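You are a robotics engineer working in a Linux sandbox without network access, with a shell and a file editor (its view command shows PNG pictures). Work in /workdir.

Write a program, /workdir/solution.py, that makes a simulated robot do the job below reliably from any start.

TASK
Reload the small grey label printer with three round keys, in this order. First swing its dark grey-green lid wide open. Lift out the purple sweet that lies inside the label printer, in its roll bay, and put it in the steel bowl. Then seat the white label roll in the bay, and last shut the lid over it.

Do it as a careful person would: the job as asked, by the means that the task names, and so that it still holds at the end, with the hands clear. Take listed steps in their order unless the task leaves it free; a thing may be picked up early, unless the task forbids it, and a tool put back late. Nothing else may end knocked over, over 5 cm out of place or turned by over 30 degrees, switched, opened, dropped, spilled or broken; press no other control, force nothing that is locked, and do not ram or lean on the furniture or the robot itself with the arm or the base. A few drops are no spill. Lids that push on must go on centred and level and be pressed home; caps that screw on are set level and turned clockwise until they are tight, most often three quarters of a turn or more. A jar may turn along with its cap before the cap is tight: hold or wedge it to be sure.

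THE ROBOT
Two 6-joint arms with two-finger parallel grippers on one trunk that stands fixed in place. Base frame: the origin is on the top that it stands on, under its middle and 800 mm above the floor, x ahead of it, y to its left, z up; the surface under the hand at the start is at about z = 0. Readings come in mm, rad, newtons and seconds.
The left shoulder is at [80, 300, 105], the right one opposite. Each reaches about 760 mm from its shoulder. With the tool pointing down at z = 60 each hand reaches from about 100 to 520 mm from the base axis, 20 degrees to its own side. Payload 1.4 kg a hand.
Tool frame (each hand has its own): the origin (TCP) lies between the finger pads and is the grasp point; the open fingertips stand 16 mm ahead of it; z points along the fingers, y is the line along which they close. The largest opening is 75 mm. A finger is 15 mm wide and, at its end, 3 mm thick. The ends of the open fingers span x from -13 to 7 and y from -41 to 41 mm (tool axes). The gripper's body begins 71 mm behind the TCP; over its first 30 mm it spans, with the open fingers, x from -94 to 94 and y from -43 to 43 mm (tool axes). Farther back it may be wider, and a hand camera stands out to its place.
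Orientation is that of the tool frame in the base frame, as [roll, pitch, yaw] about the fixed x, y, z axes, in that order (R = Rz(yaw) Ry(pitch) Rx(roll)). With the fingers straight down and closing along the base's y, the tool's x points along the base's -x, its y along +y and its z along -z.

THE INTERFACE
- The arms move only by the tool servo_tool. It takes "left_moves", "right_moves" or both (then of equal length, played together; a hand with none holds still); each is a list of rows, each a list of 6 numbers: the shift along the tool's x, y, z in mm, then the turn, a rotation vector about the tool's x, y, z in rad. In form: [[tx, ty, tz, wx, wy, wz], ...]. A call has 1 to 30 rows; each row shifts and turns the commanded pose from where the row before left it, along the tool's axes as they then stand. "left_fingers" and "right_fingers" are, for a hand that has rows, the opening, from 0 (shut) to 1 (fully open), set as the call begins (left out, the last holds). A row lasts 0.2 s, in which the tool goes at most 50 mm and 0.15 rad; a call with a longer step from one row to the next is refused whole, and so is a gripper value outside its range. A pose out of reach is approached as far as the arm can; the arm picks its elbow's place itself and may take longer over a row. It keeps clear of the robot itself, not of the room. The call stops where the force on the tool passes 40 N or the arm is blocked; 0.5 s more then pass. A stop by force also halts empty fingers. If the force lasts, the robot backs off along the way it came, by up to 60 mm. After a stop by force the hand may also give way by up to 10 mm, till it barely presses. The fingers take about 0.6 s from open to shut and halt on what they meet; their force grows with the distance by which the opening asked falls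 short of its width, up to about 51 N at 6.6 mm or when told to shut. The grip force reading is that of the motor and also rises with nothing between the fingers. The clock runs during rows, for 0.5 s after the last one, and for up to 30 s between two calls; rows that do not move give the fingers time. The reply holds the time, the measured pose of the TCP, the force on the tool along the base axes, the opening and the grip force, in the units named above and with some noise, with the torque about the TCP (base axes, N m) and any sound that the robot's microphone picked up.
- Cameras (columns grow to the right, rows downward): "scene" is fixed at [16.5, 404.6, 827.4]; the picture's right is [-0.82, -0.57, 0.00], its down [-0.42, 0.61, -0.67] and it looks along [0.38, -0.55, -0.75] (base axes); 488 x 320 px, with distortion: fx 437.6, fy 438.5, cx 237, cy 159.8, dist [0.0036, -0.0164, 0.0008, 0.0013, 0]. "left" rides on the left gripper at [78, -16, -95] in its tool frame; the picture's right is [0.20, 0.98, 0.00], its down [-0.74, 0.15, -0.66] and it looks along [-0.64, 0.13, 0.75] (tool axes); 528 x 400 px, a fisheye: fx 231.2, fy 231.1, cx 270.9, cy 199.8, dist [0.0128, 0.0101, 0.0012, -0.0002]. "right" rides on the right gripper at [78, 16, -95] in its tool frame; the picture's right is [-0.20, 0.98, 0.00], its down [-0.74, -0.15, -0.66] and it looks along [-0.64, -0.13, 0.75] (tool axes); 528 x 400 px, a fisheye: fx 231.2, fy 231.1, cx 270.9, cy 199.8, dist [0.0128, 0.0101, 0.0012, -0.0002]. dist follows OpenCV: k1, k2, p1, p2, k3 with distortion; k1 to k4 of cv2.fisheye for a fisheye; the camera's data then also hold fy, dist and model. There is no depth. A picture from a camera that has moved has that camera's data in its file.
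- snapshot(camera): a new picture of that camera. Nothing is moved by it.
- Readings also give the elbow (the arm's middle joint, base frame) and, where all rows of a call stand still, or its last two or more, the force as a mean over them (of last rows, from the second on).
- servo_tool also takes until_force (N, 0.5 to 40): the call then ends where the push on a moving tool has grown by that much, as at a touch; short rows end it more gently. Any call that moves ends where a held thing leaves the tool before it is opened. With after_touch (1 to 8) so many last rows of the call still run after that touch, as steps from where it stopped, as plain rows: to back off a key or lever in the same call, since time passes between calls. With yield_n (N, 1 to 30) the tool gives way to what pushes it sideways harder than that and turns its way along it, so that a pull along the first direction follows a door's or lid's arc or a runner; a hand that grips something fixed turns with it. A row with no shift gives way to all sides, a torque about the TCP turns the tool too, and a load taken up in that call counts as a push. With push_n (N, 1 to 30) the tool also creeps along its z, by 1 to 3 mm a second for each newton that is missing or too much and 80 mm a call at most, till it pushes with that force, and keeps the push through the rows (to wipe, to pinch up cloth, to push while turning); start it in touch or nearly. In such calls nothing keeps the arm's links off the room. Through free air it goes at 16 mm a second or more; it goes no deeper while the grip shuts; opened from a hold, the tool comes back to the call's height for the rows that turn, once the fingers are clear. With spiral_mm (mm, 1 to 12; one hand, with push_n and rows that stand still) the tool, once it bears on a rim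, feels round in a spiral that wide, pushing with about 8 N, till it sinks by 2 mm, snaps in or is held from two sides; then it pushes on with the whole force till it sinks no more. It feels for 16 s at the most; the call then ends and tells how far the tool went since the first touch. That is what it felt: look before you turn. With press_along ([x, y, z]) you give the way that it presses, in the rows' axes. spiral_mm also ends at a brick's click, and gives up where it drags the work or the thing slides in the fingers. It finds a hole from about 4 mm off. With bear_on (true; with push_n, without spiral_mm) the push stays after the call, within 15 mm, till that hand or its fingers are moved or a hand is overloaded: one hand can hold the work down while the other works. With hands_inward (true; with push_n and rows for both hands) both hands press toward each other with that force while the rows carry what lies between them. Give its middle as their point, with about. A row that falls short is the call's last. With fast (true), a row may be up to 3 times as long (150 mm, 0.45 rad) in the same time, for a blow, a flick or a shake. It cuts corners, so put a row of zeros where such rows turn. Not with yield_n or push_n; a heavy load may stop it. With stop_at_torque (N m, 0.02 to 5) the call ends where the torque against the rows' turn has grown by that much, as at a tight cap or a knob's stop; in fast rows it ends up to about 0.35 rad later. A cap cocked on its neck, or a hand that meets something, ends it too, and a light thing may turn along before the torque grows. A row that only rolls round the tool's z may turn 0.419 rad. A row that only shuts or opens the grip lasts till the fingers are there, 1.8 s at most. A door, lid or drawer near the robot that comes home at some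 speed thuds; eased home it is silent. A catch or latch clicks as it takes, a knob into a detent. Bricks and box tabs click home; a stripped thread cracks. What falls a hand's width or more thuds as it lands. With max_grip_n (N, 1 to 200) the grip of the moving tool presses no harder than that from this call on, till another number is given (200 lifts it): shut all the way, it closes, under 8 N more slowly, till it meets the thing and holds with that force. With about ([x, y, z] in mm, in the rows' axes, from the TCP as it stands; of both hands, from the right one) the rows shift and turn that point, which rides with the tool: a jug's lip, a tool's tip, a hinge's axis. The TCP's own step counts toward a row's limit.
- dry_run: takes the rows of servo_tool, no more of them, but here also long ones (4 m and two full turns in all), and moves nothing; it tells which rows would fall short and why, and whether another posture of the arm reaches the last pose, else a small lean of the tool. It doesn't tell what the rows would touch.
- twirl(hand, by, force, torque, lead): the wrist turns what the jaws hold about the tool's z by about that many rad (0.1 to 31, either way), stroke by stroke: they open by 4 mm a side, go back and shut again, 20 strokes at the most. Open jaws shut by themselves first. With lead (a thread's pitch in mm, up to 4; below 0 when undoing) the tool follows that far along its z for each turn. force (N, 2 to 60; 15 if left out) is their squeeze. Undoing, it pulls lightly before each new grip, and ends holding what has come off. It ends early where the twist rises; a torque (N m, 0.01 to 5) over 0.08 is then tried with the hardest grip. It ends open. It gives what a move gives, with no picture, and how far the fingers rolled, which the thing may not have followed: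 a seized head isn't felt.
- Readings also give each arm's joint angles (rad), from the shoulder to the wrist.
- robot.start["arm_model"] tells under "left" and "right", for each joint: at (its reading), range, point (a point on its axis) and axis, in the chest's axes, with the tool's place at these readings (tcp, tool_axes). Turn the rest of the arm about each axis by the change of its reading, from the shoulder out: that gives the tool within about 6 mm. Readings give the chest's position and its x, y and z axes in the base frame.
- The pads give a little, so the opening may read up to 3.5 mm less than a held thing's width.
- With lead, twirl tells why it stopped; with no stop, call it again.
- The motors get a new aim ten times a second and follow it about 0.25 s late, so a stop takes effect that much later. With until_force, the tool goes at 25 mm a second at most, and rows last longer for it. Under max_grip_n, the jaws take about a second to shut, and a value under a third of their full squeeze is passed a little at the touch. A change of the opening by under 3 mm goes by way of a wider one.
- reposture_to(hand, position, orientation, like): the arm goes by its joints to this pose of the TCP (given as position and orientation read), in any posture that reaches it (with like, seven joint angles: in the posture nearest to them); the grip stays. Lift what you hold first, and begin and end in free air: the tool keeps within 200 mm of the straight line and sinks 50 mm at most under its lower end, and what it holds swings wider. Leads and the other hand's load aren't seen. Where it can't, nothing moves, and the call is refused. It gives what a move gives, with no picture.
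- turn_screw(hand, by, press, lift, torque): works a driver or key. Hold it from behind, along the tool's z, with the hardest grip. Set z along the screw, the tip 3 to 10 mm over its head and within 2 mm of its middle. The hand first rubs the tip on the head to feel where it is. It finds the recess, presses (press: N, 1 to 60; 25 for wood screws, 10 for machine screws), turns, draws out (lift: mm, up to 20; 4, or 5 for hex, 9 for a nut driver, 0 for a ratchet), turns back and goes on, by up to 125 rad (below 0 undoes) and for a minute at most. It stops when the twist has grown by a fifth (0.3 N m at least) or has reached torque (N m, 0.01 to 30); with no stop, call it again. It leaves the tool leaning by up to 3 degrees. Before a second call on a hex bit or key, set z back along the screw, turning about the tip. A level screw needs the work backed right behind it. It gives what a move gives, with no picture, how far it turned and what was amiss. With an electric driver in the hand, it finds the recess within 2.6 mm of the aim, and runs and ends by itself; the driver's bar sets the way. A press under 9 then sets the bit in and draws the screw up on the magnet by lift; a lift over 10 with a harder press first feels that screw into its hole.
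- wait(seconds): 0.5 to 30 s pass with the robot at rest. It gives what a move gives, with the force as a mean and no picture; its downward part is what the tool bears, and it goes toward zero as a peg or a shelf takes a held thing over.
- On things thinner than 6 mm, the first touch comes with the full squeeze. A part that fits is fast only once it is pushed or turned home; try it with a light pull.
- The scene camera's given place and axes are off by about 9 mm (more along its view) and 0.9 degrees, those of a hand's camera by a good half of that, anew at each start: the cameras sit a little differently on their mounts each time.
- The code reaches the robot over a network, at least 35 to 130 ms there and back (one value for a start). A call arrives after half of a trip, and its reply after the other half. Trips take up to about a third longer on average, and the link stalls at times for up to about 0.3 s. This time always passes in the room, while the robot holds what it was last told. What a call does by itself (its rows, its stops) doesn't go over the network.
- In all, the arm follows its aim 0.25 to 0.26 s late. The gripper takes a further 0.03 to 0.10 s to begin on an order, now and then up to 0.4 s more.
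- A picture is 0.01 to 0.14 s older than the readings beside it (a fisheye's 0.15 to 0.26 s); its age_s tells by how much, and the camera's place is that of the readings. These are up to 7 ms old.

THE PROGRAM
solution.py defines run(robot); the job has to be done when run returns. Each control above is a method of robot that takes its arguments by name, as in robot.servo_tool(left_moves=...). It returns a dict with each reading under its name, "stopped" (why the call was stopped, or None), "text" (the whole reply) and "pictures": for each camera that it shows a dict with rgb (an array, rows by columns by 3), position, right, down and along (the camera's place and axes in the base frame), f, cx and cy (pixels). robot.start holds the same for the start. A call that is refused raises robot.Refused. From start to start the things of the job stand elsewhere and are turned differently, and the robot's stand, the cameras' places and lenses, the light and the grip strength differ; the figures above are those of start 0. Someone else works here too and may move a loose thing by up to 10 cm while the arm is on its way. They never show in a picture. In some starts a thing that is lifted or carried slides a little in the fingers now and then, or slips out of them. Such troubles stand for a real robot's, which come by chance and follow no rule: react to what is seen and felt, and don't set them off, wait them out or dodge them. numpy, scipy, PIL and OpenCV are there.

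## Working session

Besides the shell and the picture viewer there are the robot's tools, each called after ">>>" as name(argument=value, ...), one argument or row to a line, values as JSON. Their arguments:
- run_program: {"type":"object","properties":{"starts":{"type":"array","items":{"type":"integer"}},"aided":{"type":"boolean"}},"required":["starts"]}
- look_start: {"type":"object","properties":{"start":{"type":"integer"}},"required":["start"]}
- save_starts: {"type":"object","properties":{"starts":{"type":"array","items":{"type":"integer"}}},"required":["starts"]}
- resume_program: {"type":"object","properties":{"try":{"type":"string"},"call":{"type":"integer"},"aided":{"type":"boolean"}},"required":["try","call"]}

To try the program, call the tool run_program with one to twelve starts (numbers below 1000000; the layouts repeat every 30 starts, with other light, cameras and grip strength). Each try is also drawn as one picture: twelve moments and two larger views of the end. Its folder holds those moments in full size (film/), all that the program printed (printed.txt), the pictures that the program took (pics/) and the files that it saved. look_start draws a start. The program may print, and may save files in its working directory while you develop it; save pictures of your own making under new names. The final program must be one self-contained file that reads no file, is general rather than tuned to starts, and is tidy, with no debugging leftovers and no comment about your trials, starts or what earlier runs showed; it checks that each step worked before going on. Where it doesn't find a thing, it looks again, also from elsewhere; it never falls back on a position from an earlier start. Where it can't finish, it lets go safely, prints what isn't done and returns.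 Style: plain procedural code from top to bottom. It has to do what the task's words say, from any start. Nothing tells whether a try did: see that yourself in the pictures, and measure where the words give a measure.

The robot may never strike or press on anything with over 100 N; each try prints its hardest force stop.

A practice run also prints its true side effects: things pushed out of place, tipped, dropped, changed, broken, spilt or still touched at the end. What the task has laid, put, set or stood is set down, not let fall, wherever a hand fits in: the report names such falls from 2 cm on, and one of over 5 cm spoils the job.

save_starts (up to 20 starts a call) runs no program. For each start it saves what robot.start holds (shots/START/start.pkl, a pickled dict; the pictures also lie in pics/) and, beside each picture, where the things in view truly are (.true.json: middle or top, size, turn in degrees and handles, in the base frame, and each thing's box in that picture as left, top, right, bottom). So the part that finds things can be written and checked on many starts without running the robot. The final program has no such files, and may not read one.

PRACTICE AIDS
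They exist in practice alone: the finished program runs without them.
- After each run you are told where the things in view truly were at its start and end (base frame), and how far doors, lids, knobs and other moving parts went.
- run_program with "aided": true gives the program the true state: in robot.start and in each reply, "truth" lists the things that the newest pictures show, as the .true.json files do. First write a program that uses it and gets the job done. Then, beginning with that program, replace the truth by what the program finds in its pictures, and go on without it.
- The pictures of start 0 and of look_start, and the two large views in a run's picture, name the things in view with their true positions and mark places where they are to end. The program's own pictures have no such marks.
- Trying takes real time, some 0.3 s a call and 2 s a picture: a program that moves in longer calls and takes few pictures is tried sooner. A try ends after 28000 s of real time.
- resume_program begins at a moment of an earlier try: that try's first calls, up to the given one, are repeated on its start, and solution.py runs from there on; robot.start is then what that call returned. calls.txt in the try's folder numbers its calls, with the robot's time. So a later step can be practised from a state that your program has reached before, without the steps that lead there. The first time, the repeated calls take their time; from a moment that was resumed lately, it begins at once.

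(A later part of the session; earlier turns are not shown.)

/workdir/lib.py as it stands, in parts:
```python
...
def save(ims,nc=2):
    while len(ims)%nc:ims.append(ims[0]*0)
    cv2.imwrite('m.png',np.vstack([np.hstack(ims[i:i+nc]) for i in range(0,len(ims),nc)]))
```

>>> run_program(
  starts=[3020,3021,3022,3023,3024,3025,3026,3027,3028,3029,3049,3046],
)

```text
start 3020: the program ran to its end; ended at 269 s after 144 calls; force stops 0; side effects: none; picture: runs/030_start3020/film.png
truly, at the start (base frame, mm): lid of the label printer middle [306.0, -22.0, 92.0], turned to -0.0 degrees (shut 0.0, open 105.0); steel mixing bowl middle [440.0, 200.0, 40.0], turned -90.0 degrees; label roll middle [229.0, -319.0, 21.0], turned 102.0 degrees; label printer cord middle [363.0, -221.0, 9.0]; purple tub lid middle [370.0, 430.0, 64.0], turned -90.0 degrees; label printer plug middle [518.0, -248.0, 21.0], turned -129.0 degrees; tub with the purple lid middle [370.0, 430.0, 33.0], turned -90.0 degrees; green tub lid middle [230.0, 430.0, 64.0], turned -90.0 degrees; shop scale middle [370.0, -530.0, 210.0], turned -90.0 degrees; tub with the green lid middle [230.0, 430.0, 33.0], turned -90.0 degrees; power key of the label printer middle [258.0, 68.0, 89.0], slid to -0.0 (shut 0.0, open 2.0); green sweets key of the label printer middle [234.0, 39.0, 89.0], slid to -0.0 (shut 0.0, open 2.0); sweet scoop middle [300.0, 565.0, 21.0], turned 2.0 degrees; label printer middle [267.0, 11.0, 44.0], turned -130.0 degrees; purple sweets key of the label printer middle [210.0, 9.0, 89.0], slid to -0.0 (shut 0.0, open 2.0); tub with the white lid middle [606.0, 320.0, 463.0], turned -90.0 degrees
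truly, at the end (base frame, mm): lid of the label printer middle [306.0, -22.0, 92.0], turned to -0.0 degrees (shut 0.0, open 105.0); purple sweet middle [441.0, 202.0, 10.0], turned -100.0 degrees; steel mixing bowl middle [440.0, 200.0, 40.0], turned -90.0 degrees; roll bay of the label printer top [305.0, -20.0, 39.0], turned -130.0 degrees; purple tub lid middle [370.0, 430.0, 64.0], turned -90.0 degrees; label printer cord middle [363.0, -221.0, 9.0]; green tub lid middle [230.0, 430.0, 64.0], turned -90.0 degrees; tub with the purple lid middle [370.0, 430.0, 33.0], turned -90.0 degrees; tub with the green lid middle [230.0, 430.0, 33.0], turned -90.0 degrees; power key of the label printer middle [259.0, 68.0, 89.0], slid to -0.0 (shut 0.0, open 2.0); label printer plug middle [518.0, -248.0, 21.0], turned -129.0 degrees; shop scale middle [370.0, -530.0, 210.0], turned -90.0 degrees; green sweets key of the label printer middle [234.0, 39.0, 89.0], slid to -0.0 (shut 0.0, open 2.0); purple sweets key of the label printer middle [210.0, 9.0, 89.0], slid to -0.0 (shut 0.0, open 2.0); label printer middle [268.0, 11.0, 44.0], turned -130.0 degrees; sweet scoop middle [300.0, 565.0, 21.0], turned 2.0 degrees
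truly, parts that move: lid of the label printer turns from 0 (shut) to 105 (open) degrees: -0 at the start, -0 to 102.5 on the way, -0 at the end; power key of the label printer slides from 0 (shut) to 2 (open) mm: -0 at the start, -0 to -0 on the way, -0 at the end; green sweets key of the label printer slides from 0 (shut) to 2 (open) mm: -0 at the start, -0 to -0 on the way, -0 at the end; purple sweets key of the label printer slides from 0 (shut) to 2 (open) mm: -0 at the start, -0 to -0 on the way, -0 at the end; shop scale tare button slides from 0 (shut) to 2 (open) mm: -0 at the start, -0 to -0 on the way, -0 at the end
Done: the sweet is in the bowl, the roll is seated and the lid is shut.

start 3021: the program ran to its end; ended at 236 s after 124 calls; force stops 0; side effects: none; picture: runs/030_start3021/film.png
truly, at the start (base frame, mm): lid of the label printer middle [306.0, 28.0, 92.0], turned to -0.0 degrees (shut 0.0, open 105.0); steel mixing bowl middle [560.0, 237.0, 40.0], turned -167.0 degrees; label roll middle [204.0, -236.0, 21.0], turned 79.0 degrees; label printer cord middle [363.0, -171.0, 9.0]; label printer plug middle [518.0, -198.0, 21.0], turned -129.0 degrees; shop scale middle [370.0, -480.0, 210.0], turned -90.0 degrees; purple tub lid middle [370.0, 480.0, 64.0], turned -90.0 degrees; tub with the purple lid middle [370.0, 480.0, 33.0], turned -90.0 degrees; power key of the label printer middle [258.0, 118.0, 89.0], slid to -0.0 (shut 0.0, open 2.0); green tub lid middle [230.0, 480.0, 64.0], turned -90.0 degrees; tub with the green lid middle [230.0, 480.0, 33.0], turned -90.0 degrees; green sweets key of the label printer middle [234.0, 89.0, 89.0], slid to -0.0 (shut 0.0, open 2.0); label printer middle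 [267.0, 61.0, 44.0], turned -130.0 degrees; purple sweets key of the label printer middle [210.0, 59.0, 89.0], slid to -0.0 (shut 0.0, open 2.0); sweet scoop middle [300.0, 615.0, 21.0], turned 2.0 degrees; glass storage jar middle [606.0, 190.0, 512.0], turned -90.0 degrees
truly, at the end (base frame, mm): lid of the label printer middle [306.0, 28.0, 92.0], turned to -0.0 degrees (shut 0.0, open 105.0); purple sweet middle [554.0, 239.0, 10.0], turned -97.0 degrees; steel mixing bowl middle [560.0, 237.0, 40.0], turned -167.0 degrees; roll bay of the label printer top [305.0, 29.0, 39.0], turned -130.0 degrees; power key of the label printer middle [259.0, 118.0, 89.0], slid to -0.0 (shut 0.0, open 2.0); label printer cord middle [363.0, -171.0, 9.0]; shop scale middle [370.0, -480.0, 210.0], turned -90.0 degrees; purple tub lid middle [370.0, 480.0, 64.0], turned -90.0 degrees; green sweets key of the label printer middle [234.0, 89.0, 89.0], slid to -0.0 (shut 0.0, open 2.0); green tub lid middle [230.0, 480.0, 64.0], turned -90.0 degrees; tub with the purple lid middle [370.0, 480.0, 33.0], turned -90.0 degrees; label printer plug middle [518.0, -198.0, 21.0], turned -129.0 degrees; purple sweets key of the label printer middle [210.0, 59.0, 89.0], slid to -0.0 (shut 0.0, open 2.0); tub with the green lid middle [230.0, 480.0, 33.0], turned -90.0 degrees; label printer middle [268.0, 61.0, 44.0], turned -130.0 degrees; shop scale tare button middle [226.0, -540.0, 64.0], slid to -0.0 (shut 0.0, open 2.0)
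truly, parts that move: lid of the label printer turns from 0 (shut) to 105 (open) degrees: -0 at the start, -0 to 102.2 on the way, -0 at the end; power key of the label printer slides from 0 (shut) to 2 (open) mm: -0 at the start, -0 to -0 on the way, -0 at the end; green sweets key of the label printer slides from 0 (shut) to 2 (open) mm: -0 at the start, -0 to -0 on the way, -0 at the end; purple sweets key of the label printer slides from 0 (shut) to 2 (open) mm: -0 at the start, -0 to -0 on the way, -0 at the end; shop scale tare button slides from 0 (shut) to 2 (open) mm: -0 at the start, -0 to -0 on the way, -0 at the end
Done: the sweet is in the bowl, the roll is seated and the lid is shut.

start 3022: the program ran to its end; ended at 393 s after 512 calls; force stops 0; side effects: none; picture: runs/030_start3022/film.png
truly, at the start (base frame, mm): lid of the label printer middle [306.0, -22.0, 92.0], turned to -0.0 degrees (shut 0.0, open 105.0); steel mixing bowl middle [546.0, 231.0, 40.0], turned 155.0 degrees; label roll middle [65.0, -133.0, 21.0], turned -89.0 degrees; label printer cord middle [363.0, -221.0, 9.0]; purple tub lid middle [370.0, 430.0, 64.0], turned -90.0 degrees; label printer plug middle [518.0, -248.0, 21.0], turned -129.0 degrees; tub with the purple lid middle [370.0, 430.0, 33.0], turned -90.0 degrees; green tub lid middle [230.0, 430.0, 64.0], turned -90.0 degrees; tub with the green lid middle [230.0, 430.0, 33.0], turned -90.0 degrees; shop scale middle [370.0, -530.0, 210.0], turned -90.0 degrees; power key of the label printer middle [258.0, 68.0, 89.0], slid to -0.0 (shut 0.0, open 2.0); green sweets key of the label printer middle [234.0, 39.0, 89.0], slid to -0.0 (shut 0.0, open 2.0); sweet scoop middle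 [300.0, 565.0, 21.0], turned 2.0 degrees; label printer middle [267.0, 11.0, 44.0], turned -130.0 degrees; purple sweets key of the label printer middle [210.0, 9.0, 89.0], slid to -0.0 (shut 0.0, open 2.0); tongs middle [326.0, 690.0, 15.0], turned 0.0 degrees
truly, at the end (base frame, mm): lid of the label printer middle [306.0, -22.0, 92.0], turned to -0.0 degrees (shut 0.0, open 105.0); purple sweet middle [539.0, 231.0, 10.0], turned -100.0 degrees; steel mixing bowl middle [546.0, 231.0, 40.0], turned 155.0 degrees; label roll middle [303.0, -20.0, 62.0], turned 51.0 degrees; roll bay of the label printer top [305.0, -21.0, 39.0], turned -130.0 degrees; purple tub lid middle [370.0, 430.0, 64.0], turned -90.0 degrees; label printer cord middle [363.0, -221.0, 9.0]; green tub lid middle [230.0, 430.0, 64.0], turned -90.0 degrees; tub with the purple lid middle [370.0, 430.0, 33.0], turned -90.0 degrees; tub with the green lid middle [230.0, 430.0, 33.0], turned -90.0 degrees; power key of the label printer middle [259.0, 67.0, 89.0], slid to -0.0 (shut 0.0, open 2.0); label printer plug middle [518.0, -248.0, 21.0], turned -129.0 degrees; shop scale middle [370.0, -530.0, 210.0], turned -90.0 degrees; green sweets key of the label printer middle [234.0, 38.0, 89.0], slid to -0.0 (shut 0.0, open 2.0); purple sweets key of the label printer middle [210.0, 9.0, 89.0], slid to -0.0 (shut 0.0, open 2.0); label printer middle [267.0, 10.0, 44.0], turned -130.0 degrees
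truly, parts that move: lid of the label printer turns from 0 (shut) to 105 (open) degrees: -0 at the start, -0 to 103 on the way, -0 at the end; power key of the label printer slides from 0 (shut) to 2 (open) mm: -0 at the start, -0 to -0 on the way, -0 at the end; green sweets key of the label printer slides from 0 (shut) to 2 (open) mm: -0 at the start, -0 to -0 on the way, -0 at the end; purple sweets key of the label printer slides from 0 (shut) to 2 (open) mm: -0 at the start, -0 to -0 on the way, -0 at the end; shop scale tare button slides from 0 (shut) to 2 (open) mm: -0 at the start, -0 to -0 on the way, -0 at the end; left bench cupboard door turns from 0 (shut) to 108 (open) degrees: 0 at the start, 0 to 0 on the way, 0 at the end
Done: the sweet is in the bowl, the roll is seated and the lid is shut.

start 3023: the program ran to its end; ended at 234 s after 125 calls; force stops 0; side effects: none; picture: runs/030_start3023/film.png
truly, at the start (base frame, mm): lid of the label printer middle [306.0, -72.0, 92.0], turned to -0.0 degrees (shut 0.0, open 105.0); steel mixing bowl middle [561.0, 174.0, 40.0], turned -151.0 degrees; label roll middle [276.0, -299.0, 21.0], turned 142.0 degrees; roll bay of the label printer top [305.0, -71.0, 39.0], turned -130.0 degrees; purple tub lid middle [370.0, 380.0, 64.0], turned -90.0 degrees; label printer cord middle [370.0, -275.0, 9.0]; tub with the purple lid middle [370.0, 380.0, 33.0], turned -90.0 degrees; label printer plug middle [518.0, -298.0, 21.0], turned -129.0 degrees; green tub lid middle [230.0, 380.0, 64.0], turned -90.0 degrees; tub with the green lid middle [230.0, 380.0, 33.0], turned -90.0 degrees; sweet scoop middle [300.0, 515.0, 21.0], turned 2.0 degrees; shop scale middle [370.0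, -580.0, 210.0], turned -90.0 degrees; label printer middle [267.0, -39.0, 44.0], turned -130.0 degrees; power key of the label printer middle [258.0, 18.0, 89.0], slid to -0.0 (shut 0.0, open 2.0); purple sweets key of the label printer middle [210.0, -41.0, 89.0], slid to -0.0 (shut 0.0, open 2.0); green sweets key of the label printer middle [234.0, -11.0, 89.0], slid to -0.0 (shut 0.0, open 2.0)
truly, at the end (base frame, mm): lid of the label printer middle [306.0, -72.0, 92.0], turned to -0.0 degrees (shut 0.0, open 105.0); purple sweet middle [555.0, 176.0, 10.0], turned -95.0 degrees; steel mixing bowl middle [561.0, 174.0, 40.0], turned -151.0 degrees; roll bay of the label printer top [305.0, -70.0, 39.0], turned -131.0 degrees; green tub lid middle [230.0, 380.0, 64.0], turned -90.0 degrees; label printer cord middle [369.0, -275.0, 9.0]; tub with the purple lid middle [370.0, 380.0, 33.0], turned -90.0 degrees; tub with the green lid middle [230.0, 380.0, 33.0], turned -90.0 degrees; label printer plug middle [518.0, -298.0, 21.0], turned -129.0 degrees; purple sweets key of the label printer middle [210.0, -39.0, 89.0], slid to -0.0 (shut 0.0, open 2.0); label printer middle [268.0, -39.0, 44.0], turned -131.0 degrees; power key of the label printer middle [259.0, 18.0, 89.0], slid to -0.0 (shut 0.0, open 2.0); green sweets key of the label printer middle [235.0, -11.0, 89.0], slid to -0.0 (shut 0.0, open 2.0); shop scale middle [370.0, -580.0, 210.0], turned -90.0 degrees; tub with the white lid middle [606.0, 270.0, 463.0], turned -90.0 degrees
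truly, parts that move: lid of the label printer turns from 0 (shut) to 105 (open) degrees: -0 at the start, -0 to 102.9 on the way, -0 at the end; power key of the label printer slides from 0 (shut) to 2 (open) mm: -0 at the start, -0 to -0 on the way, -0 at the end; purple sweets key of the label printer slides from 0 (shut) to 2 (open) mm: -0 at the start, -0 to -0 on the way, -0 at the end; green sweets key of the label printer slides from 0 (shut) to 2 (open) mm: -0 at the start, -0 to -0 on the way, -0 at the end; shop scale tare button slides from 0 (shut) to 2 (open) mm: -0 at the start, -0 to -0 on the way, -0 at the end
Done: the sweet is in the bowl, the roll is seated and the lid is shut.

start 3024: the program ran to its end; ended at 255 s after 157 calls; force stops 0; side effects: stray purple was dropped, not set down; purple sweet was let fall 14 cm into its place; picture: runs/030_start3024/film.png
truly, at the start (base frame, mm): lid of the label printer middle [306.0, -22.0, 92.0], turned to -0.0 degrees (shut 0.0, open 105.0); steel mixing bowl middle [516.0, 119.0, 40.0], turned -4.0 degrees; label roll middle [212.0, -194.0, 21.0], turned -105.0 degrees; label printer cord middle [363.0, -221.0, 9.0]; purple tub lid middle [370.0, 430.0, 64.0], turned -90.0 degrees; label printer plug middle [518.0, -248.0, 21.0], turned -129.0 degrees; tub with the purple lid middle [370.0, 430.0, 33.0], turned -90.0 degrees; green tub lid middle [230.0, 430.0, 64.0], turned -90.0 degrees; tub with the green lid middle [230.0, 430.0, 33.0], turned -90.0 degrees; shop scale middle [370.0, -530.0, 210.0], turned -90.0 degrees; green sweets key of the label printer middle [234.0, 39.0, 89.0], slid to -0.0 (shut 0.0, open 2.0); sweet scoop middle [300.0, 565.0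, 21.0], turned 2.0 degrees; label printer middle [267.0, 11.0, 44.0], turned -130.0 degrees; purple sweets key of the label printer middle [210.0, 9.0, 89.0], slid to -0.0 (shut 0.0, open 2.0); tongs middle [326.0, 690.0, 15.0], turned 0.0 degrees; shop scale cord middle [647.0, -655.0, 30.0]
truly, at the end (base frame, mm): lid of the label printer middle [364.0, -71.0, 147.0], turned to 102.5 degrees (shut 0.0, open 105.0); purple sweet middle [423.0, 21.0, 6.0], turned -7.0 degrees; steel mixing bowl middle [497.0, 107.0, 40.0], turned 19.0 degrees; label roll middle [212.0, -194.0, 21.0], turned -105.0 degrees; roll bay of the label printer top [305.0, -21.0, 39.0], turned -130.0 degrees; label printer cord middle [363.0, -221.0, 9.0]; power key of the label printer middle [258.0, 68.0, 89.0], slid to -0.0 (shut 0.0, open 2.0); label printer plug middle [518.0, -248.0, 21.0], turned -129.0 degrees; shop scale middle [370.0, -530.0, 210.0], turned -90.0 degrees; green sweets key of the label printer middle [234.0, 39.0, 89.0], slid to -0.0 (shut 0.0, open 2.0); purple sweets key of the label printer middle [210.0, 9.0, 89.0], slid to -0.0 (shut 0.0, open 2.0); label printer middle [267.0, 11.0, 44.0], turned -130.0 degrees; glass storage jar middle [606.0, 140.0, 512.0], turned -90.0 degrees
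truly, parts that move: lid of the label printer turns from 0 (shut) to 105 (open) degrees: -0 at the start, -0 to 102.5 on the way, 102.5 at the end; green sweets key of the label printer slides from 0 (shut) to 2 (open) mm: -0 at the start, -0 to -0 on the way, -0 at the end; purple sweets key of the label printer slides from 0 (shut) to 2 (open) mm: -0 at the start, -0 to -0 on the way, -0 at the end; power key of the label printer slides from 0 (shut) to 2 (open) mm: -0 at the start, -0 to -0 on the way, -0 at the end; shop scale tare button slides from 0 (shut) to 2 (open) mm: -0 at the start, -0 to -0 on the way, -0 at the end
Stopped: the sweet can't be carried. Not done: put the sweet in the bowl; seat the roll; shut the lid.

start 3025: the program ran to its end; ended at 262 s after 137 calls; force stops 0; side effects: none; picture: runs/030_start3025/film.png
truly, at the start (base frame, mm): lid of the label printer middle [306.0, -22.0, 92.0], turned to -0.0 degrees (shut 0.0, open 105.0); steel mixing bowl middle [440.0, 200.0, 40.0], turned -90.0 degrees; label roll middle [232.0, -158.0, 21.0], turned -38.0 degrees; label printer cord middle [363.0, -221.0, 9.0]; purple tub lid middle [370.0, 430.0, 64.0], turned -90.0 degrees; label printer plug middle [518.0, -248.0, 21.0], turned -129.0 degrees; tub with the purple lid middle [370.0, 430.0, 33.0], turned -90.0 degrees; green tub lid middle [230.0, 430.0, 64.0], turned -90.0 degrees; shop scale middle [370.0, -530.0, 210.0], turned -90.0 degrees; tub with the green lid middle [230.0, 430.0, 33.0], turned -90.0 degrees; power key of the label printer middle [258.0, 68.0, 89.0], slid to -0.0 (shut 0.0, open 2.0); green sweets key of the label printer middle [234.0, 39.0, 89.0], slid to -0.0 (shut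 0.0, open 2.0); sweet scoop middle [300.0, 565.0, 21.0], turned 2.0 degrees; label printer middle [267.0, 11.0, 44.0], turned -130.0 degrees; purple sweets key of the label printer middle [210.0, 9.0, 89.0], slid to -0.0 (shut 0.0, open 2.0); tub with the white lid middle [606.0, 320.0, 463.0], turned -90.0 degrees
truly, at the end (base frame, mm): lid of the label printer middle [306.0, -22.0, 92.0], turned to -0.0 degrees (shut 0.0, open 105.0); purple sweet middle [433.0, 202.0, 10.0], turned -105.0 degrees; steel mixing bowl middle [440.0, 200.0, 40.0], turned -90.0 degrees; roll bay of the label printer top [305.0, -20.0, 39.0], turned -130.0 degrees; label printer cord middle [363.0, -221.0, 9.0]; purple tub lid middle [370.0, 430.0, 64.0], turned -90.0 degrees; green tub lid middle [230.0, 430.0, 64.0], turned -90.0 degrees; tub with the purple lid middle [370.0, 430.0, 33.0], turned -90.0 degrees; tub with the green lid middle [230.0, 430.0, 33.0], turned -90.0 degrees; power key of the label printer middle [259.0, 68.0, 89.0], slid to -0.0 (shut 0.0, open 2.0); label printer plug middle [518.0, -248.0, 21.0], turned -129.0 degrees; shop scale middle [370.0, -530.0, 210.0], turned -90.0 degrees; green sweets key of the label printer middle [234.0, 39.0, 89.0], slid to -0.0 (shut 0.0, open 2.0); purple sweets key of the label printer middle [210.0, 9.0, 89.0], slid to -0.0 (shut 0.0, open 2.0); label printer middle [268.0, 11.0, 44.0], turned -130.0 degrees; sweet scoop middle [300.0, 565.0, 21.0], turned 2.0 degrees
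truly, parts that move: lid of the label printer turns from 0 (shut) to 105 (open) degrees: -0 at the start, -0 to 103.7 on the way, -0 at the end; power key of the label printer slides from 0 (shut) to 2 (open) mm: -0 at the start, -0 to -0 on the way, -0 at the end; green sweets key of the label printer slides from 0 (shut) to 2 (open) mm: -0 at the start, -0 to -0 on the way, -0 at the end; purple sweets key of the label printer slides from 0 (shut) to 2 (open) mm: -0 at the start, -0 to -0 on the way, -0 at the end; shop scale tare button slides from 0 (shut) to 2 (open) mm: -0 at the start, -0 to -0 on the way, -0 at the end
Done: the sweet is in the bowl, the roll is seated and the lid is shut.

start 3026: the program ran to its end; ended at 300 s after 150 calls; force stops 0; side effects: none; picture: runs/030_start3026/film.png
truly, at the start (base frame, mm): lid of the label printer middle [306.0, -22.0, 92.0], turned to -0.0 degrees (shut 0.0, open 105.0); steel mixing bowl middle [583.0, 226.0, 40.0], turned 106.0 degrees; label roll middle [228.0, -313.0, 21.0], turned 104.0 degrees; label printer cord middle [363.0, -221.0, 9.0]; purple tub lid middle [370.0, 430.0, 64.0], turned -90.0 degrees; label printer plug middle [518.0, -248.0, 21.0], turned -129.0 degrees; tub with the purple lid middle [370.0, 430.0, 33.0], turned -90.0 degrees; green tub lid middle [230.0, 430.0, 64.0], turned -90.0 degrees; shop scale middle [370.0, -530.0, 210.0], turned -90.0 degrees; tub with the green lid middle [230.0, 430.0, 33.0], turned -90.0 degrees; power key of the label printer middle [258.0, 68.0, 89.0], slid to -0.0 (shut 0.0, open 2.0); green sweets key of the label printer middle [234.0, 39.0, 89.0], slid to -0.0 (shut 0.0, open 2.0); sweet scoop middle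 [300.0, 565.0, 21.0], turned 2.0 degrees; label printer middle [267.0, 11.0, 44.0], turned -130.0 degrees; purple sweets key of the label printer middle [210.0, 9.0, 89.0], slid to -0.0 (shut 0.0, open 2.0); tongs middle [326.0, 690.0, 15.0], turned 0.0 degrees
truly, at the end (base frame, mm): lid of the label printer middle [306.0, -22.0, 92.0], turned to -0.0 degrees (shut 0.0, open 105.0); purple sweet middle [590.0, 226.0, 10.0], turned -98.0 degrees; steel mixing bowl middle [583.0, 226.0, 40.0], turned 106.0 degrees; roll bay of the label printer top [305.0, -21.0, 39.0], turned -130.0 degrees; purple tub lid middle [370.0, 430.0, 64.0], turned -90.0 degrees; label printer cord middle [363.0, -221.0, 9.0]; green tub lid middle [230.0, 430.0, 64.0], turned -90.0 degrees; tub with the purple lid middle [370.0, 430.0, 33.0], turned -90.0 degrees; tub with the green lid middle [230.0, 430.0, 33.0], turned -90.0 degrees; power key of the label printer middle [259.0, 68.0, 89.0], slid to -0.0 (shut 0.0, open 2.0); label printer plug middle [518.0, -248.0, 21.0], turned -129.0 degrees; shop scale middle [370.0, -530.0, 210.0], turned -90.0 degrees; green sweets key of the label printer middle [234.0, 39.0, 89.0], slid to -0.0 (shut 0.0, open 2.0); purple sweets key of the label printer middle [210.0, 9.0, 89.0], slid to -0.0 (shut 0.0, open 2.0); label printer middle [267.0, 11.0, 44.0], turned -130.0 degrees; sweet scoop middle [300.0, 565.0, 21.0], turned 2.0 degrees
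truly, parts that move: lid of the label printer turns from 0 (shut) to 105 (open) degrees: -0 at the start, -0 to 102.8 on the way, -0 at the end; power key of the label printer slides from 0 (shut) to 2 (open) mm: -0 at the start, -0 to -0 on the way, -0 at the end; green sweets key of the label printer slides from 0 (shut) to 2 (open) mm: -0 at the start, -0 to -0 on the way, -0 at the end; purple sweets key of the label printer slides from 0 (shut) to 2 (open) mm: -0 at the start, -0 to -0 on the way, -0 at the end; shop scale tare button slides from 0 (shut) to 2 (open) mm: -0 at the start, -0 to -0 on the way, -0 at the end
Done: the sweet is in the bowl, the roll is seated and the lid is shut.

start 3027: the program ran to its end; ended at 243 s after 124 calls; force stops 0; side effects: none; picture: runs/030_start3027/film.png
truly, at the start (base frame, mm): lid of the label printer middle [306.0, -22.0, 92.0], turned to -0.0 degrees (shut 0.0, open 105.0); steel mixing bowl middle [535.0, 94.0, 40.0], turned 160.0 degrees; label roll middle [180.0, -221.0, 21.0], turned -50.0 degrees; label printer cord middle [363.0, -221.0, 9.0]; purple tub lid middle [370.0, 430.0, 64.0], turned -90.0 degrees; label printer plug middle [518.0, -248.0, 21.0], turned -129.0 degrees; tub with the purple lid middle [370.0, 430.0, 33.0], turned -90.0 degrees; green tub lid middle [230.0, 430.0, 64.0], turned -90.0 degrees; shop scale middle [370.0, -530.0, 210.0], turned -90.0 degrees; tub with the green lid middle [230.0, 430.0, 33.0], turned -90.0 degrees; power key of the label printer middle [258.0, 68.0, 89.0], slid to -0.0 (shut 0.0, open 2.0); green sweets key of the label printer middle [234.0, 39.0, 89.0], slid to -0.0 (shut 0.0, open 2.0); sweet scoop middle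 [300.0, 565.0, 21.0], turned 2.0 degrees; label printer middle [267.0, 11.0, 44.0], turned -130.0 degrees; purple sweets key of the label printer middle [210.0, 9.0, 89.0], slid to -0.0 (shut 0.0, open 2.0); tub with the white lid middle [606.0, 320.0, 463.0], turned -90.0 degrees
truly, at the end (base frame, mm): lid of the label printer middle [306.0, -22.0, 92.0], turned to -0.0 degrees (shut 0.0, open 105.0); purple sweet middle [533.0, 101.0, 10.0], turned -114.0 degrees; steel mixing bowl middle [535.0, 94.0, 40.0], turned 160.0 degrees; roll bay of the label printer top [305.0, -21.0, 39.0], turned -130.0 degrees; label printer cord middle [363.0, -221.0, 9.0]; purple tub lid middle [370.0, 430.0, 64.0], turned -90.0 degrees; green tub lid middle [230.0, 430.0, 64.0], turned -90.0 degrees; tub with the purple lid middle [370.0, 430.0, 33.0], turned -90.0 degrees; tub with the green lid middle [230.0, 430.0, 33.0], turned -90.0 degrees; label printer plug middle [518.0, -248.0, 21.0], turned -129.0 degrees; shop scale middle [370.0, -530.0, 210.0], turned -90.0 degrees; green sweets key of the label printer middle [234.0, 39.0, 89.0], slid to -0.0 (shut 0.0, open 2.0); purple sweets key of the label printer middle [210.0, 9.0, 89.0], slid to -0.0 (shut 0.0, open 2.0); label printer middle [267.0, 11.0, 44.0], turned -130.0 degrees; sweet scoop middle [300.0, 565.0, 21.0], turned 2.0 degrees; shop scale tare button middle [226.0, -590.0, 64.0], slid to -0.0 (shut 0.0, open 2.0)
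truly, parts that move: lid of the label printer turns from 0 (shut) to 105 (open) degrees: -0 at the start, -0 to 103.4 on the way, -0 at the end; power key of the label printer slides from 0 (shut) to 2 (open) mm: -0 at the start, -0 to -0 on the way, -0 at the end; green sweets key of the label printer slides from 0 (shut) to 2 (open) mm: -0 at the start, -0 to -0 on the way, -0 at the end; purple sweets key of the label printer slides from 0 (shut) to 2 (open) mm: -0 at the start, -0 to -0 on the way, -0 at the end; shop scale tare button slides from 0 (shut) to 2 (open) mm: -0 at the start, -0 to -0 on the way, -0 at the end
Done: the sweet is in the bowl, the roll is seated and the lid is shut.

start 3028: the program ran to its end; ended at 243 s after 128 calls; force stops 0; side effects: none; picture: runs/030_start3028/film.png
truly, at the start (base frame, mm): lid of the label printer middle [306.0, -22.0, 92.0], turned to -0.0 degrees (shut 0.0, open 105.0); steel mixing bowl middle [544.0, 168.0, 40.0], turned 11.0 degrees; label roll middle [273.0, -183.0, 21.0], turned -25.0 degrees; label printer cord middle [364.0, -222.0, 9.0]; purple tub lid middle [370.0, 430.0, 64.0], turned -90.0 degrees; label printer plug middle [518.0, -248.0, 21.0], turned -129.0 degrees; tub with the purple lid middle [370.0, 430.0, 33.0], turned -90.0 degrees; green tub lid middle [230.0, 430.0, 64.0], turned -90.0 degrees; tub with the green lid middle [230.0, 430.0, 33.0], turned -90.0 degrees; shop scale middle [370.0, -530.0, 210.0], turned -90.0 degrees; power key of the label printer middle [258.0, 68.0, 89.0], slid to -0.0 (shut 0.0, open 2.0); green sweets key of the label printer middle [234.0, 39.0, 89.0], slid to -0.0 (shut 0.0, open 2.0); sweet scoop middle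 [300.0, 565.0, 21.0], turned 2.0 degrees; label printer middle [267.0, 11.0, 44.0], turned -130.0 degrees; purple sweets key of the label printer middle [210.0, 9.0, 89.0], slid to -0.0 (shut 0.0, open 2.0); tub with the white lid middle [606.0, 320.0, 463.0], turned -90.0 degrees
truly, at the end (base frame, mm): lid of the label printer middle [306.0, -22.0, 92.0], turned to -0.0 degrees (shut 0.0, open 105.0); purple sweet middle [534.0, 172.0, 10.0], turned -107.0 degrees; steel mixing bowl middle [544.0, 168.0, 40.0], turned 11.0 degrees; roll bay of the label printer top [305.0, -21.0, 39.0], turned -130.0 degrees; purple tub lid middle [370.0, 430.0, 64.0], turned -90.0 degrees; label printer cord middle [364.0, -222.0, 9.0]; green tub lid middle [230.0, 430.0, 64.0], turned -90.0 degrees; power key of the label printer middle [259.0, 68.0, 89.0], slid to -0.0 (shut 0.0, open 2.0); label printer plug middle [518.0, -248.0, 21.0], turned -129.0 degrees; shop scale middle [370.0, -530.0, 210.0], turned -90.0 degrees; green sweets key of the label printer middle [234.0, 39.0, 89.0], slid to -0.0 (shut 0.0, open 2.0); purple sweets key of the label printer middle [210.0, 9.0, 89.0], slid to -0.0 (shut 0.0, open 2.0); label printer middle [267.0, 11.0, 44.0], turned -130.0 degrees; sweet scoop middle [300.0, 565.0, 21.0], turned 2.0 degrees; tub with the white lid middle [606.0, 320.0, 463.0], turned -90.0 degrees; white tub lid middle [606.0, 320.0, 494.0], turned -90.0 degrees
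truly, parts that move: lid of the label printer turns from 0 (shut) to 105 (open) degrees: -0 at the start, -0 to 102 on the way, -0 at the end; power key of the label printer slides from 0 (shut) to 2 (open) mm: -0 at the start, -0 to -0 on the way, -0 at the end; green sweets key of the label printer slides from 0 (shut) to 2 (open) mm: -0 at the start, -0 to -0 on the way, -0 at the end; purple sweets key of the label printer slides from 0 (shut) to 2 (open) mm: -0 at the start, -0 to -0 on the way, -0 at the end; shop scale tare button slides from 0 (shut) to 2 (open) mm: -0 at the start, -0 to -0 on the way, -0 at the end
Done: the sweet is in the bowl, the roll is seated and the lid is shut.

start 3029: the program ran to its end; ended at 293 s after 152 calls; force stops 0; side effects: none; picture: runs/030_start3029/film.png
truly, at the start (base frame, mm): lid of the label printer middle [306.0, 28.0, 92.0], turned to -0.0 degrees (shut 0.0, open 105.0); purple sweet middle [305.0, 29.0, 49.0], turned -90.0 degrees; steel mixing bowl middle [440.0, 250.0, 40.0], turned -90.0 degrees; label roll middle [309.0, -120.0, 21.0], turned 164.0 degrees; roll bay of the label printer top [305.0, 29.0, 39.0], turned -130.0 degrees; label printer cord middle [361.0, -166.0, 34.0]; label printer plug middle [517.0, -197.0, 21.0], turned -129.0 degrees; shop scale middle [370.0, -480.0, 210.0], turned -90.0 degrees; purple tub lid middle [370.0, 480.0, 64.0], turned -90.0 degrees; tub with the purple lid middle [370.0, 480.0, 33.0], turned -90.0 degrees; power key of the label printer middle [258.0, 118.0, 89.0], slid to -0.0 (shut 0.0, open 2.0); green tub lid middle [230.0, 480.0, 64.0], turned -90.0 degrees; green sweets key of the label printer middle [234.0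, 89.0, 89.0], slid to -0.0 (shut 0.0, open 2.0); tub with the green lid middle [230.0, 480.0, 33.0], turned -90.0 degrees; label printer middle [267.0, 61.0, 44.0], turned -130.0 degrees; purple sweets key of the label printer middle [210.0, 59.0, 89.0], slid to -0.0 (shut 0.0, open 2.0)
truly, at the end (base frame, mm): lid of the label printer middle [306.0, 28.0, 92.0], turned to -0.0 degrees (shut 0.0, open 105.0); purple sweet middle [438.0, 249.0, 10.0], turned -102.0 degrees; steel mixing bowl middle [440.0, 250.0, 40.0], turned -90.0 degrees; label printer cord middle [364.0, -170.0, 22.0]; shop scale middle [370.0, -480.0, 210.0], turned -90.0 degrees; purple tub lid middle [370.0, 480.0, 64.0], turned -90.0 degrees; tub with the purple lid middle [370.0, 480.0, 33.0], turned -90.0 degrees; label printer plug middle [524.0, -200.0, 20.0], turned -127.0 degrees; label printer middle [267.0, 60.0, 44.0], turned -130.0 degrees; shop scale tare button middle [226.0, -540.0, 64.0], slid to -0.0 (shut 0.0, open 2.0); tub with the white lid middle [606.0, 370.0, 463.0], turned -90.0 degrees; white tub lid middle [606.0, 370.0, 494.0], turned -90.0 degrees; glass storage jar middle [606.0, 190.0, 512.0], turned -90.0 degrees
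truly, parts that move: lid of the label printer turns from 0 (shut) to 105 (open) degrees: -0 at the start, -0 to 102 on the way, -0 at the end; power key of the label printer slides from 0 (shut) to 2 (open) mm: -0 at the start, -0 to -0 on the way, -0 at the end; green sweets key of the label printer slides from 0 (shut) to 2 (open) mm: -0 at the start, -0 to -0 on the way, -0 at the end; purple sweets key of the label printer slides from 0 (shut) to 2 (open) mm: -0 at the start, -0 to -0 on the way, -0 at the end; shop scale tare button slides from 0 (shut) to 2 (open) mm: -0 at the start, -0 to -0 on the way, -0 at the end
Done: the sweet is in the bowl, the roll is seated and the lid is shut.

start 3049: the program ran to its end; ended at 419 s after 208 calls; force stops 0; side effects: none; picture: runs/030_start3049/film.png
truly, at the start (base frame, mm): lid of the label printer middle [306.0, -122.0, 92.0], turned to -0.0 degrees (shut 0.0, open 105.0); steel mixing bowl middle [561.0, 90.0, 40.0], turned 170.0 degrees; label roll middle [218.0, -353.0, 21.0], turned 46.0 degrees; roll bay of the label printer top [305.0, -121.0, 39.0], turned -130.0 degrees; purple tub lid middle [370.0, 330.0, 64.0], turned -90.0 degrees; label printer cord middle [363.0, -321.0, 9.0]; label printer plug middle [518.0, -348.0, 21.0], turned -129.0 degrees; green tub lid middle [230.0, 330.0, 64.0], turned -90.0 degrees; tub with the green lid middle [230.0, 330.0, 33.0], turned -90.0 degrees; sweet scoop middle [300.0, 465.0, 21.0], turned 2.0 degrees; label printer middle [267.0, -89.0, 44.0], turned -130.0 degrees; purple sweets key of the label printer middle [210.0, -91.0, 89.0], slid to -0.0 (shut 0.0, open 2.0); green sweets key of the label printer middle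 [234.0, -61.0, 89.0], slid to -0.0 (shut 0.0, open 2.0); power key of the label printer middle [258.0, -32.0, 89.0], slid to -0.0 (shut 0.0, open 2.0); tongs middle [326.0, 590.0, 15.0], turned 0.0 degrees; shop scale middle [370.0, -630.0, 210.0], turned -90.0 degrees
truly, at the end (base frame, mm): lid of the label printer middle [306.0, -124.0, 92.0], turned to -0.0 degrees (shut 0.0, open 105.0); steel mixing bowl middle [561.0, 90.0, 40.0], turned 170.0 degrees; roll bay of the label printer top [304.0, -122.0, 39.0], turned -131.0 degrees; purple tub lid middle [370.0, 330.0, 64.0], turned -90.0 degrees; green tub lid middle [230.0, 330.0, 64.0], turned -90.0 degrees; tub with the purple lid middle [370.0, 330.0, 33.0], turned -90.0 degrees; label printer cord middle [362.0, -322.0, 9.0]; purple sweets key of the label printer middle [210.0, -91.0, 89.0], slid to -0.0 (shut 0.0, open 2.0); label printer middle [267.0, -91.0, 44.0], turned -131.0 degrees; label printer plug middle [518.0, -348.0, 21.0], turned -129.0 degrees; sweet scoop middle [300.0, 465.0, 21.0], turned 2.0 degrees; green sweets key of the label printer middle [235.0, -62.0, 89.0], slid to -0.0 (shut 0.0, open 2.0); power key of the label printer middle [259.0, -33.0, 89.0], slid to -0.0 (shut 0.0, open 2.0); tongs middle [326.0, 590.0, 15.0], turned 0.0 degrees; ink pad middle [606.0, 375.0, 438.0], turned -90.0 degrees; shop scale middle [370.0, -630.0, 210.0], turned -90.0 degrees
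truly, parts that move: lid of the label printer turns from 0 (shut) to 105 (open) degrees: -0 at the start, -0 to 103.5 on the way, -0 at the end; purple sweets key of the label printer slides from 0 (shut) to 2 (open) mm: -0 at the start, -0 to -0 on the way, -0 at the end; green sweets key of the label printer slides from 0 (shut) to 2 (open) mm: -0 at the start, -0 to -0 on the way, -0 at the end; power key of the label printer slides from 0 (shut) to 2 (open) mm: -0 at the start, -0 to -0 on the way, -0 at the end; shop scale tare button slides from 0 (shut) to 2 (open) mm: -0 at the start, -0 to -0 on the way, -0 at the end
Done: the sweet is in the bowl, the roll is seated and the lid is shut.

start 3046: the program ran to its end; ended at 242 s after 129 calls; force stops 0; side effects: none; picture: runs/030_start3046/film.png
truly, at the start (base frame, mm): lid of the label printer middle [306.0, -122.0, 92.0], turned to -0.0 degrees (shut 0.0, open 105.0); steel mixing bowl middle [529.0, 100.0, 40.0], turned -98.0 degrees; label roll middle [215.0, -354.0, 21.0], turned 28.0 degrees; roll bay of the label printer top [305.0, -121.0, 39.0], turned -130.0 degrees; purple tub lid middle [370.0, 330.0, 64.0], turned -90.0 degrees; tub with the purple lid middle [370.0, 330.0, 33.0], turned -90.0 degrees; label printer cord middle [363.0, -321.0, 9.0]; label printer plug middle [518.0, -348.0, 21.0], turned -129.0 degrees; green tub lid middle [230.0, 330.0, 64.0], turned -90.0 degrees; tub with the green lid middle [230.0, 330.0, 33.0], turned -90.0 degrees; sweet scoop middle [300.0, 465.0, 21.0], turned 2.0 degrees; label printer middle [267.0, -89.0, 44.0], turned -130.0 degrees; purple sweets key of the label printer middle [210.0, -91.0, 89.0],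 slid to -0.0 (shut 0.0, open 2.0); green sweets key of the label printer middle [234.0, -61.0, 89.0], slid to -0.0 (shut 0.0, open 2.0); power key of the label printer middle [258.0, -32.0, 89.0], slid to -0.0 (shut 0.0, open 2.0); tongs middle [326.0, 590.0, 15.0], turned 0.0 degrees
truly, at the end (base frame, mm): lid of the label printer middle [307.0, -122.0, 92.0], turned to -0.0 degrees (shut 0.0, open 105.0); purple sweet middle [524.0, 103.0, 10.0], turned -105.0 degrees; steel mixing bowl middle [529.0, 100.0, 40.0], turned -98.0 degrees; roll bay of the label printer top [305.0, -121.0, 39.0], turned -130.0 degrees; purple tub lid middle [370.0, 330.0, 64.0], turned -90.0 degrees; green tub lid middle [230.0, 330.0, 64.0], turned -90.0 degrees; tub with the purple lid middle [370.0, 330.0, 33.0], turned -90.0 degrees; label printer cord middle [362.0, -321.0, 9.0]; tub with the green lid middle [230.0, 330.0, 33.0], turned -90.0 degrees; purple sweets key of the label printer middle [210.0, -91.0, 89.0], slid to -0.0 (shut 0.0, open 2.0); label printer middle [268.0, -89.0, 44.0], turned -130.0 degrees; green sweets key of the label printer middle [235.0, -61.0, 89.0], slid to -0.0 (shut 0.0, open 2.0); sweet scoop middle [300.0, 465.0, 21.0], turned 2.0 degrees; label printer plug middle [518.0, -348.0, 21.0], turned -129.0 degrees; power key of the label printer middle [259.0, -32.0, 89.0], slid to -0.0 (shut 0.0, open 2.0); tongs middle [326.0, 590.0, 15.0], turned 0.0 degrees
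truly, parts that move: lid of the label printer turns from 0 (shut) to 105 (open) degrees: -0 at the start, -0 to 102.9 on the way, -0 at the end; purple sweets key of the label printer slides from 0 (shut) to 2 (open) mm: -0 at the start, -0 to -0 on the way, -0 at the end; green sweets key of the label printer slides from 0 (shut) to 2 (open) mm: -0 at the start, -0 to -0 on the way, -0 at the end; power key of the label printer slides from 0 (shut) to 2 (open) mm: -0 at the start, -0 to -0 on the way, -0 at the end; shop scale tare button slides from 0 (shut) to 2 (open) mm: -0 at the start, -0 to -0 on the way, -0 at the end
Done: the sweet is in the bowl, the roll is seated and the lid is shut.
```

```bash
cd /workdir; cat > pm.py <<'E'
import sys,glob
from PIL import Image,ImageDraw
d=glob.glob('runs/'+sys.argv[1])[0]+'/pics/';a,b=int(sys.argv[2]),int(sys.argv[3])
fs=[f for f in sorted(glob.glob(d+'*.png')) if a<=int(f.split('/')[-1][:3])<=b]
nc=4;W,H=396,300
M=Image.new('RGB',(W*nc,H*((len(fs)+nc-1)//nc)))
for i,f in enumerate(fs):
    im=Image.open(f).convert('RGB').resize((W,H))
    ImageDraw.Draw(im).text((4,4),f.split('/')[-1],fill=(255,0,0))
    M.paste(im,((i%nc)*W,(i//nc)*H))
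M.save('m.png');print(len(fs))
E
ls runs/030_start3024/pics | grep png | tr '\n' ' '; echo; awk '$1>50{printf "%s:%s:%s ",$1,$2,substr($4,1,3)}' runs/030_start3024/calls.txt; python3 pm.py 030_start3024 62 140
```

```text
000_left.png 000_right.png 000_scene.png 008_left.png 011_left.png 015_left.png 019_left.png 022_left.png 026_left.png 032_right.png 036_right.png 040_right.png 045_right.png 058_right.png 065_left.png 071_left.png 091_left.png 094_left.png 099_left.png 104_left.png 107_left.png 112_left.png 117_left.png 120_left.png 125_left.png 130_left.png 133_left.png 138_left.png 142_left.png 146_left.png 151_left.png 155_left.png 158_left.png 163_left.png 167_left.png 170_left.png 175_left.png 180_left.png 183_left.png 
51:81.2:dry 52:84.2:ser 53:84.2:sna 54:85.5:ser 55:91.2:dry 56:93.1:ser 57:93.2:sna 58:95.0:ser 59:95.7:ser 60:96.5:ser 61:97.3:ser 62:98.6:ser 63:99.4:ser 64:102.0:ser 65:104.1:ser 66:104.6:dry 67:107.7:ser 68:107.8:dry 69:110.6:ser 70:112.0:ser 71:112.2:dry 72:114.9:ser 73:115.0:sna 74:115.2:dry 75:117.6:ser 76:117.6:sna 77:118.8:ser 78:124.7:dry 79:128.3:ser 80:128.3:sna 81:129.8:ser 82:130.0:dry 83:134.6:ser 84:134.6:sna 85:134.8:dry 86:136.6:ser 87:136.6:sna 88:137.8:ser 89:143.8:dry 90:147.4:ser 91:147.4:sna 92:148.7:ser 93:148.8:dry 94:153.0:ser 95:153.1:sna 96:153.2:dry 97:155.0:ser 98:155.0:sna 99:156.2:ser 100:163.2:dry 101:166.8:ser 102:166.9:sna 103:168.1:ser 104:168.3:dry 105:172.4:ser 106:172.5:sna 107:172.6:dry 108:174.4:ser 109:174.4:sna 110:175.7:ser 111:182.0:dry 112:185.6:ser 113:185.7:sna 114:186.9:ser 115:187.1:dry 116:191.2:ser 117:191.3:sna 118:191.4:dry 119:193.2:ser 120:193.2:sna 121:194.7:ser 122:202.2:dry 123:205.8:ser 124:205.8:sna 125:207.2:ser 126:207.4:dry 127:211.6:ser 128:211.6:sna 129:211.8:dry 130:213.6:ser 131:213.6:sna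 132:215.0:ser 133:221.3:dry 134:224.9:ser 135:224.9:sna 136:226.2:ser 137:226.3:dry 138:230.9:ser 139:230.9:sna 140:231.1:dry 141:232.8:ser 142:232.9:sna 143:234.1:ser 144:240.4:dry 145:244.0:ser 146:244.1:sna 147:245.3:ser 148:245.4:dry 149:249.6:ser 150:249.7:sna 151:249.8:dry 152:251.6:ser 153:251.7:sna 154:251.8:dry 155:254.0:ser 156:254.1:dry 157:255.1:ser 14
```

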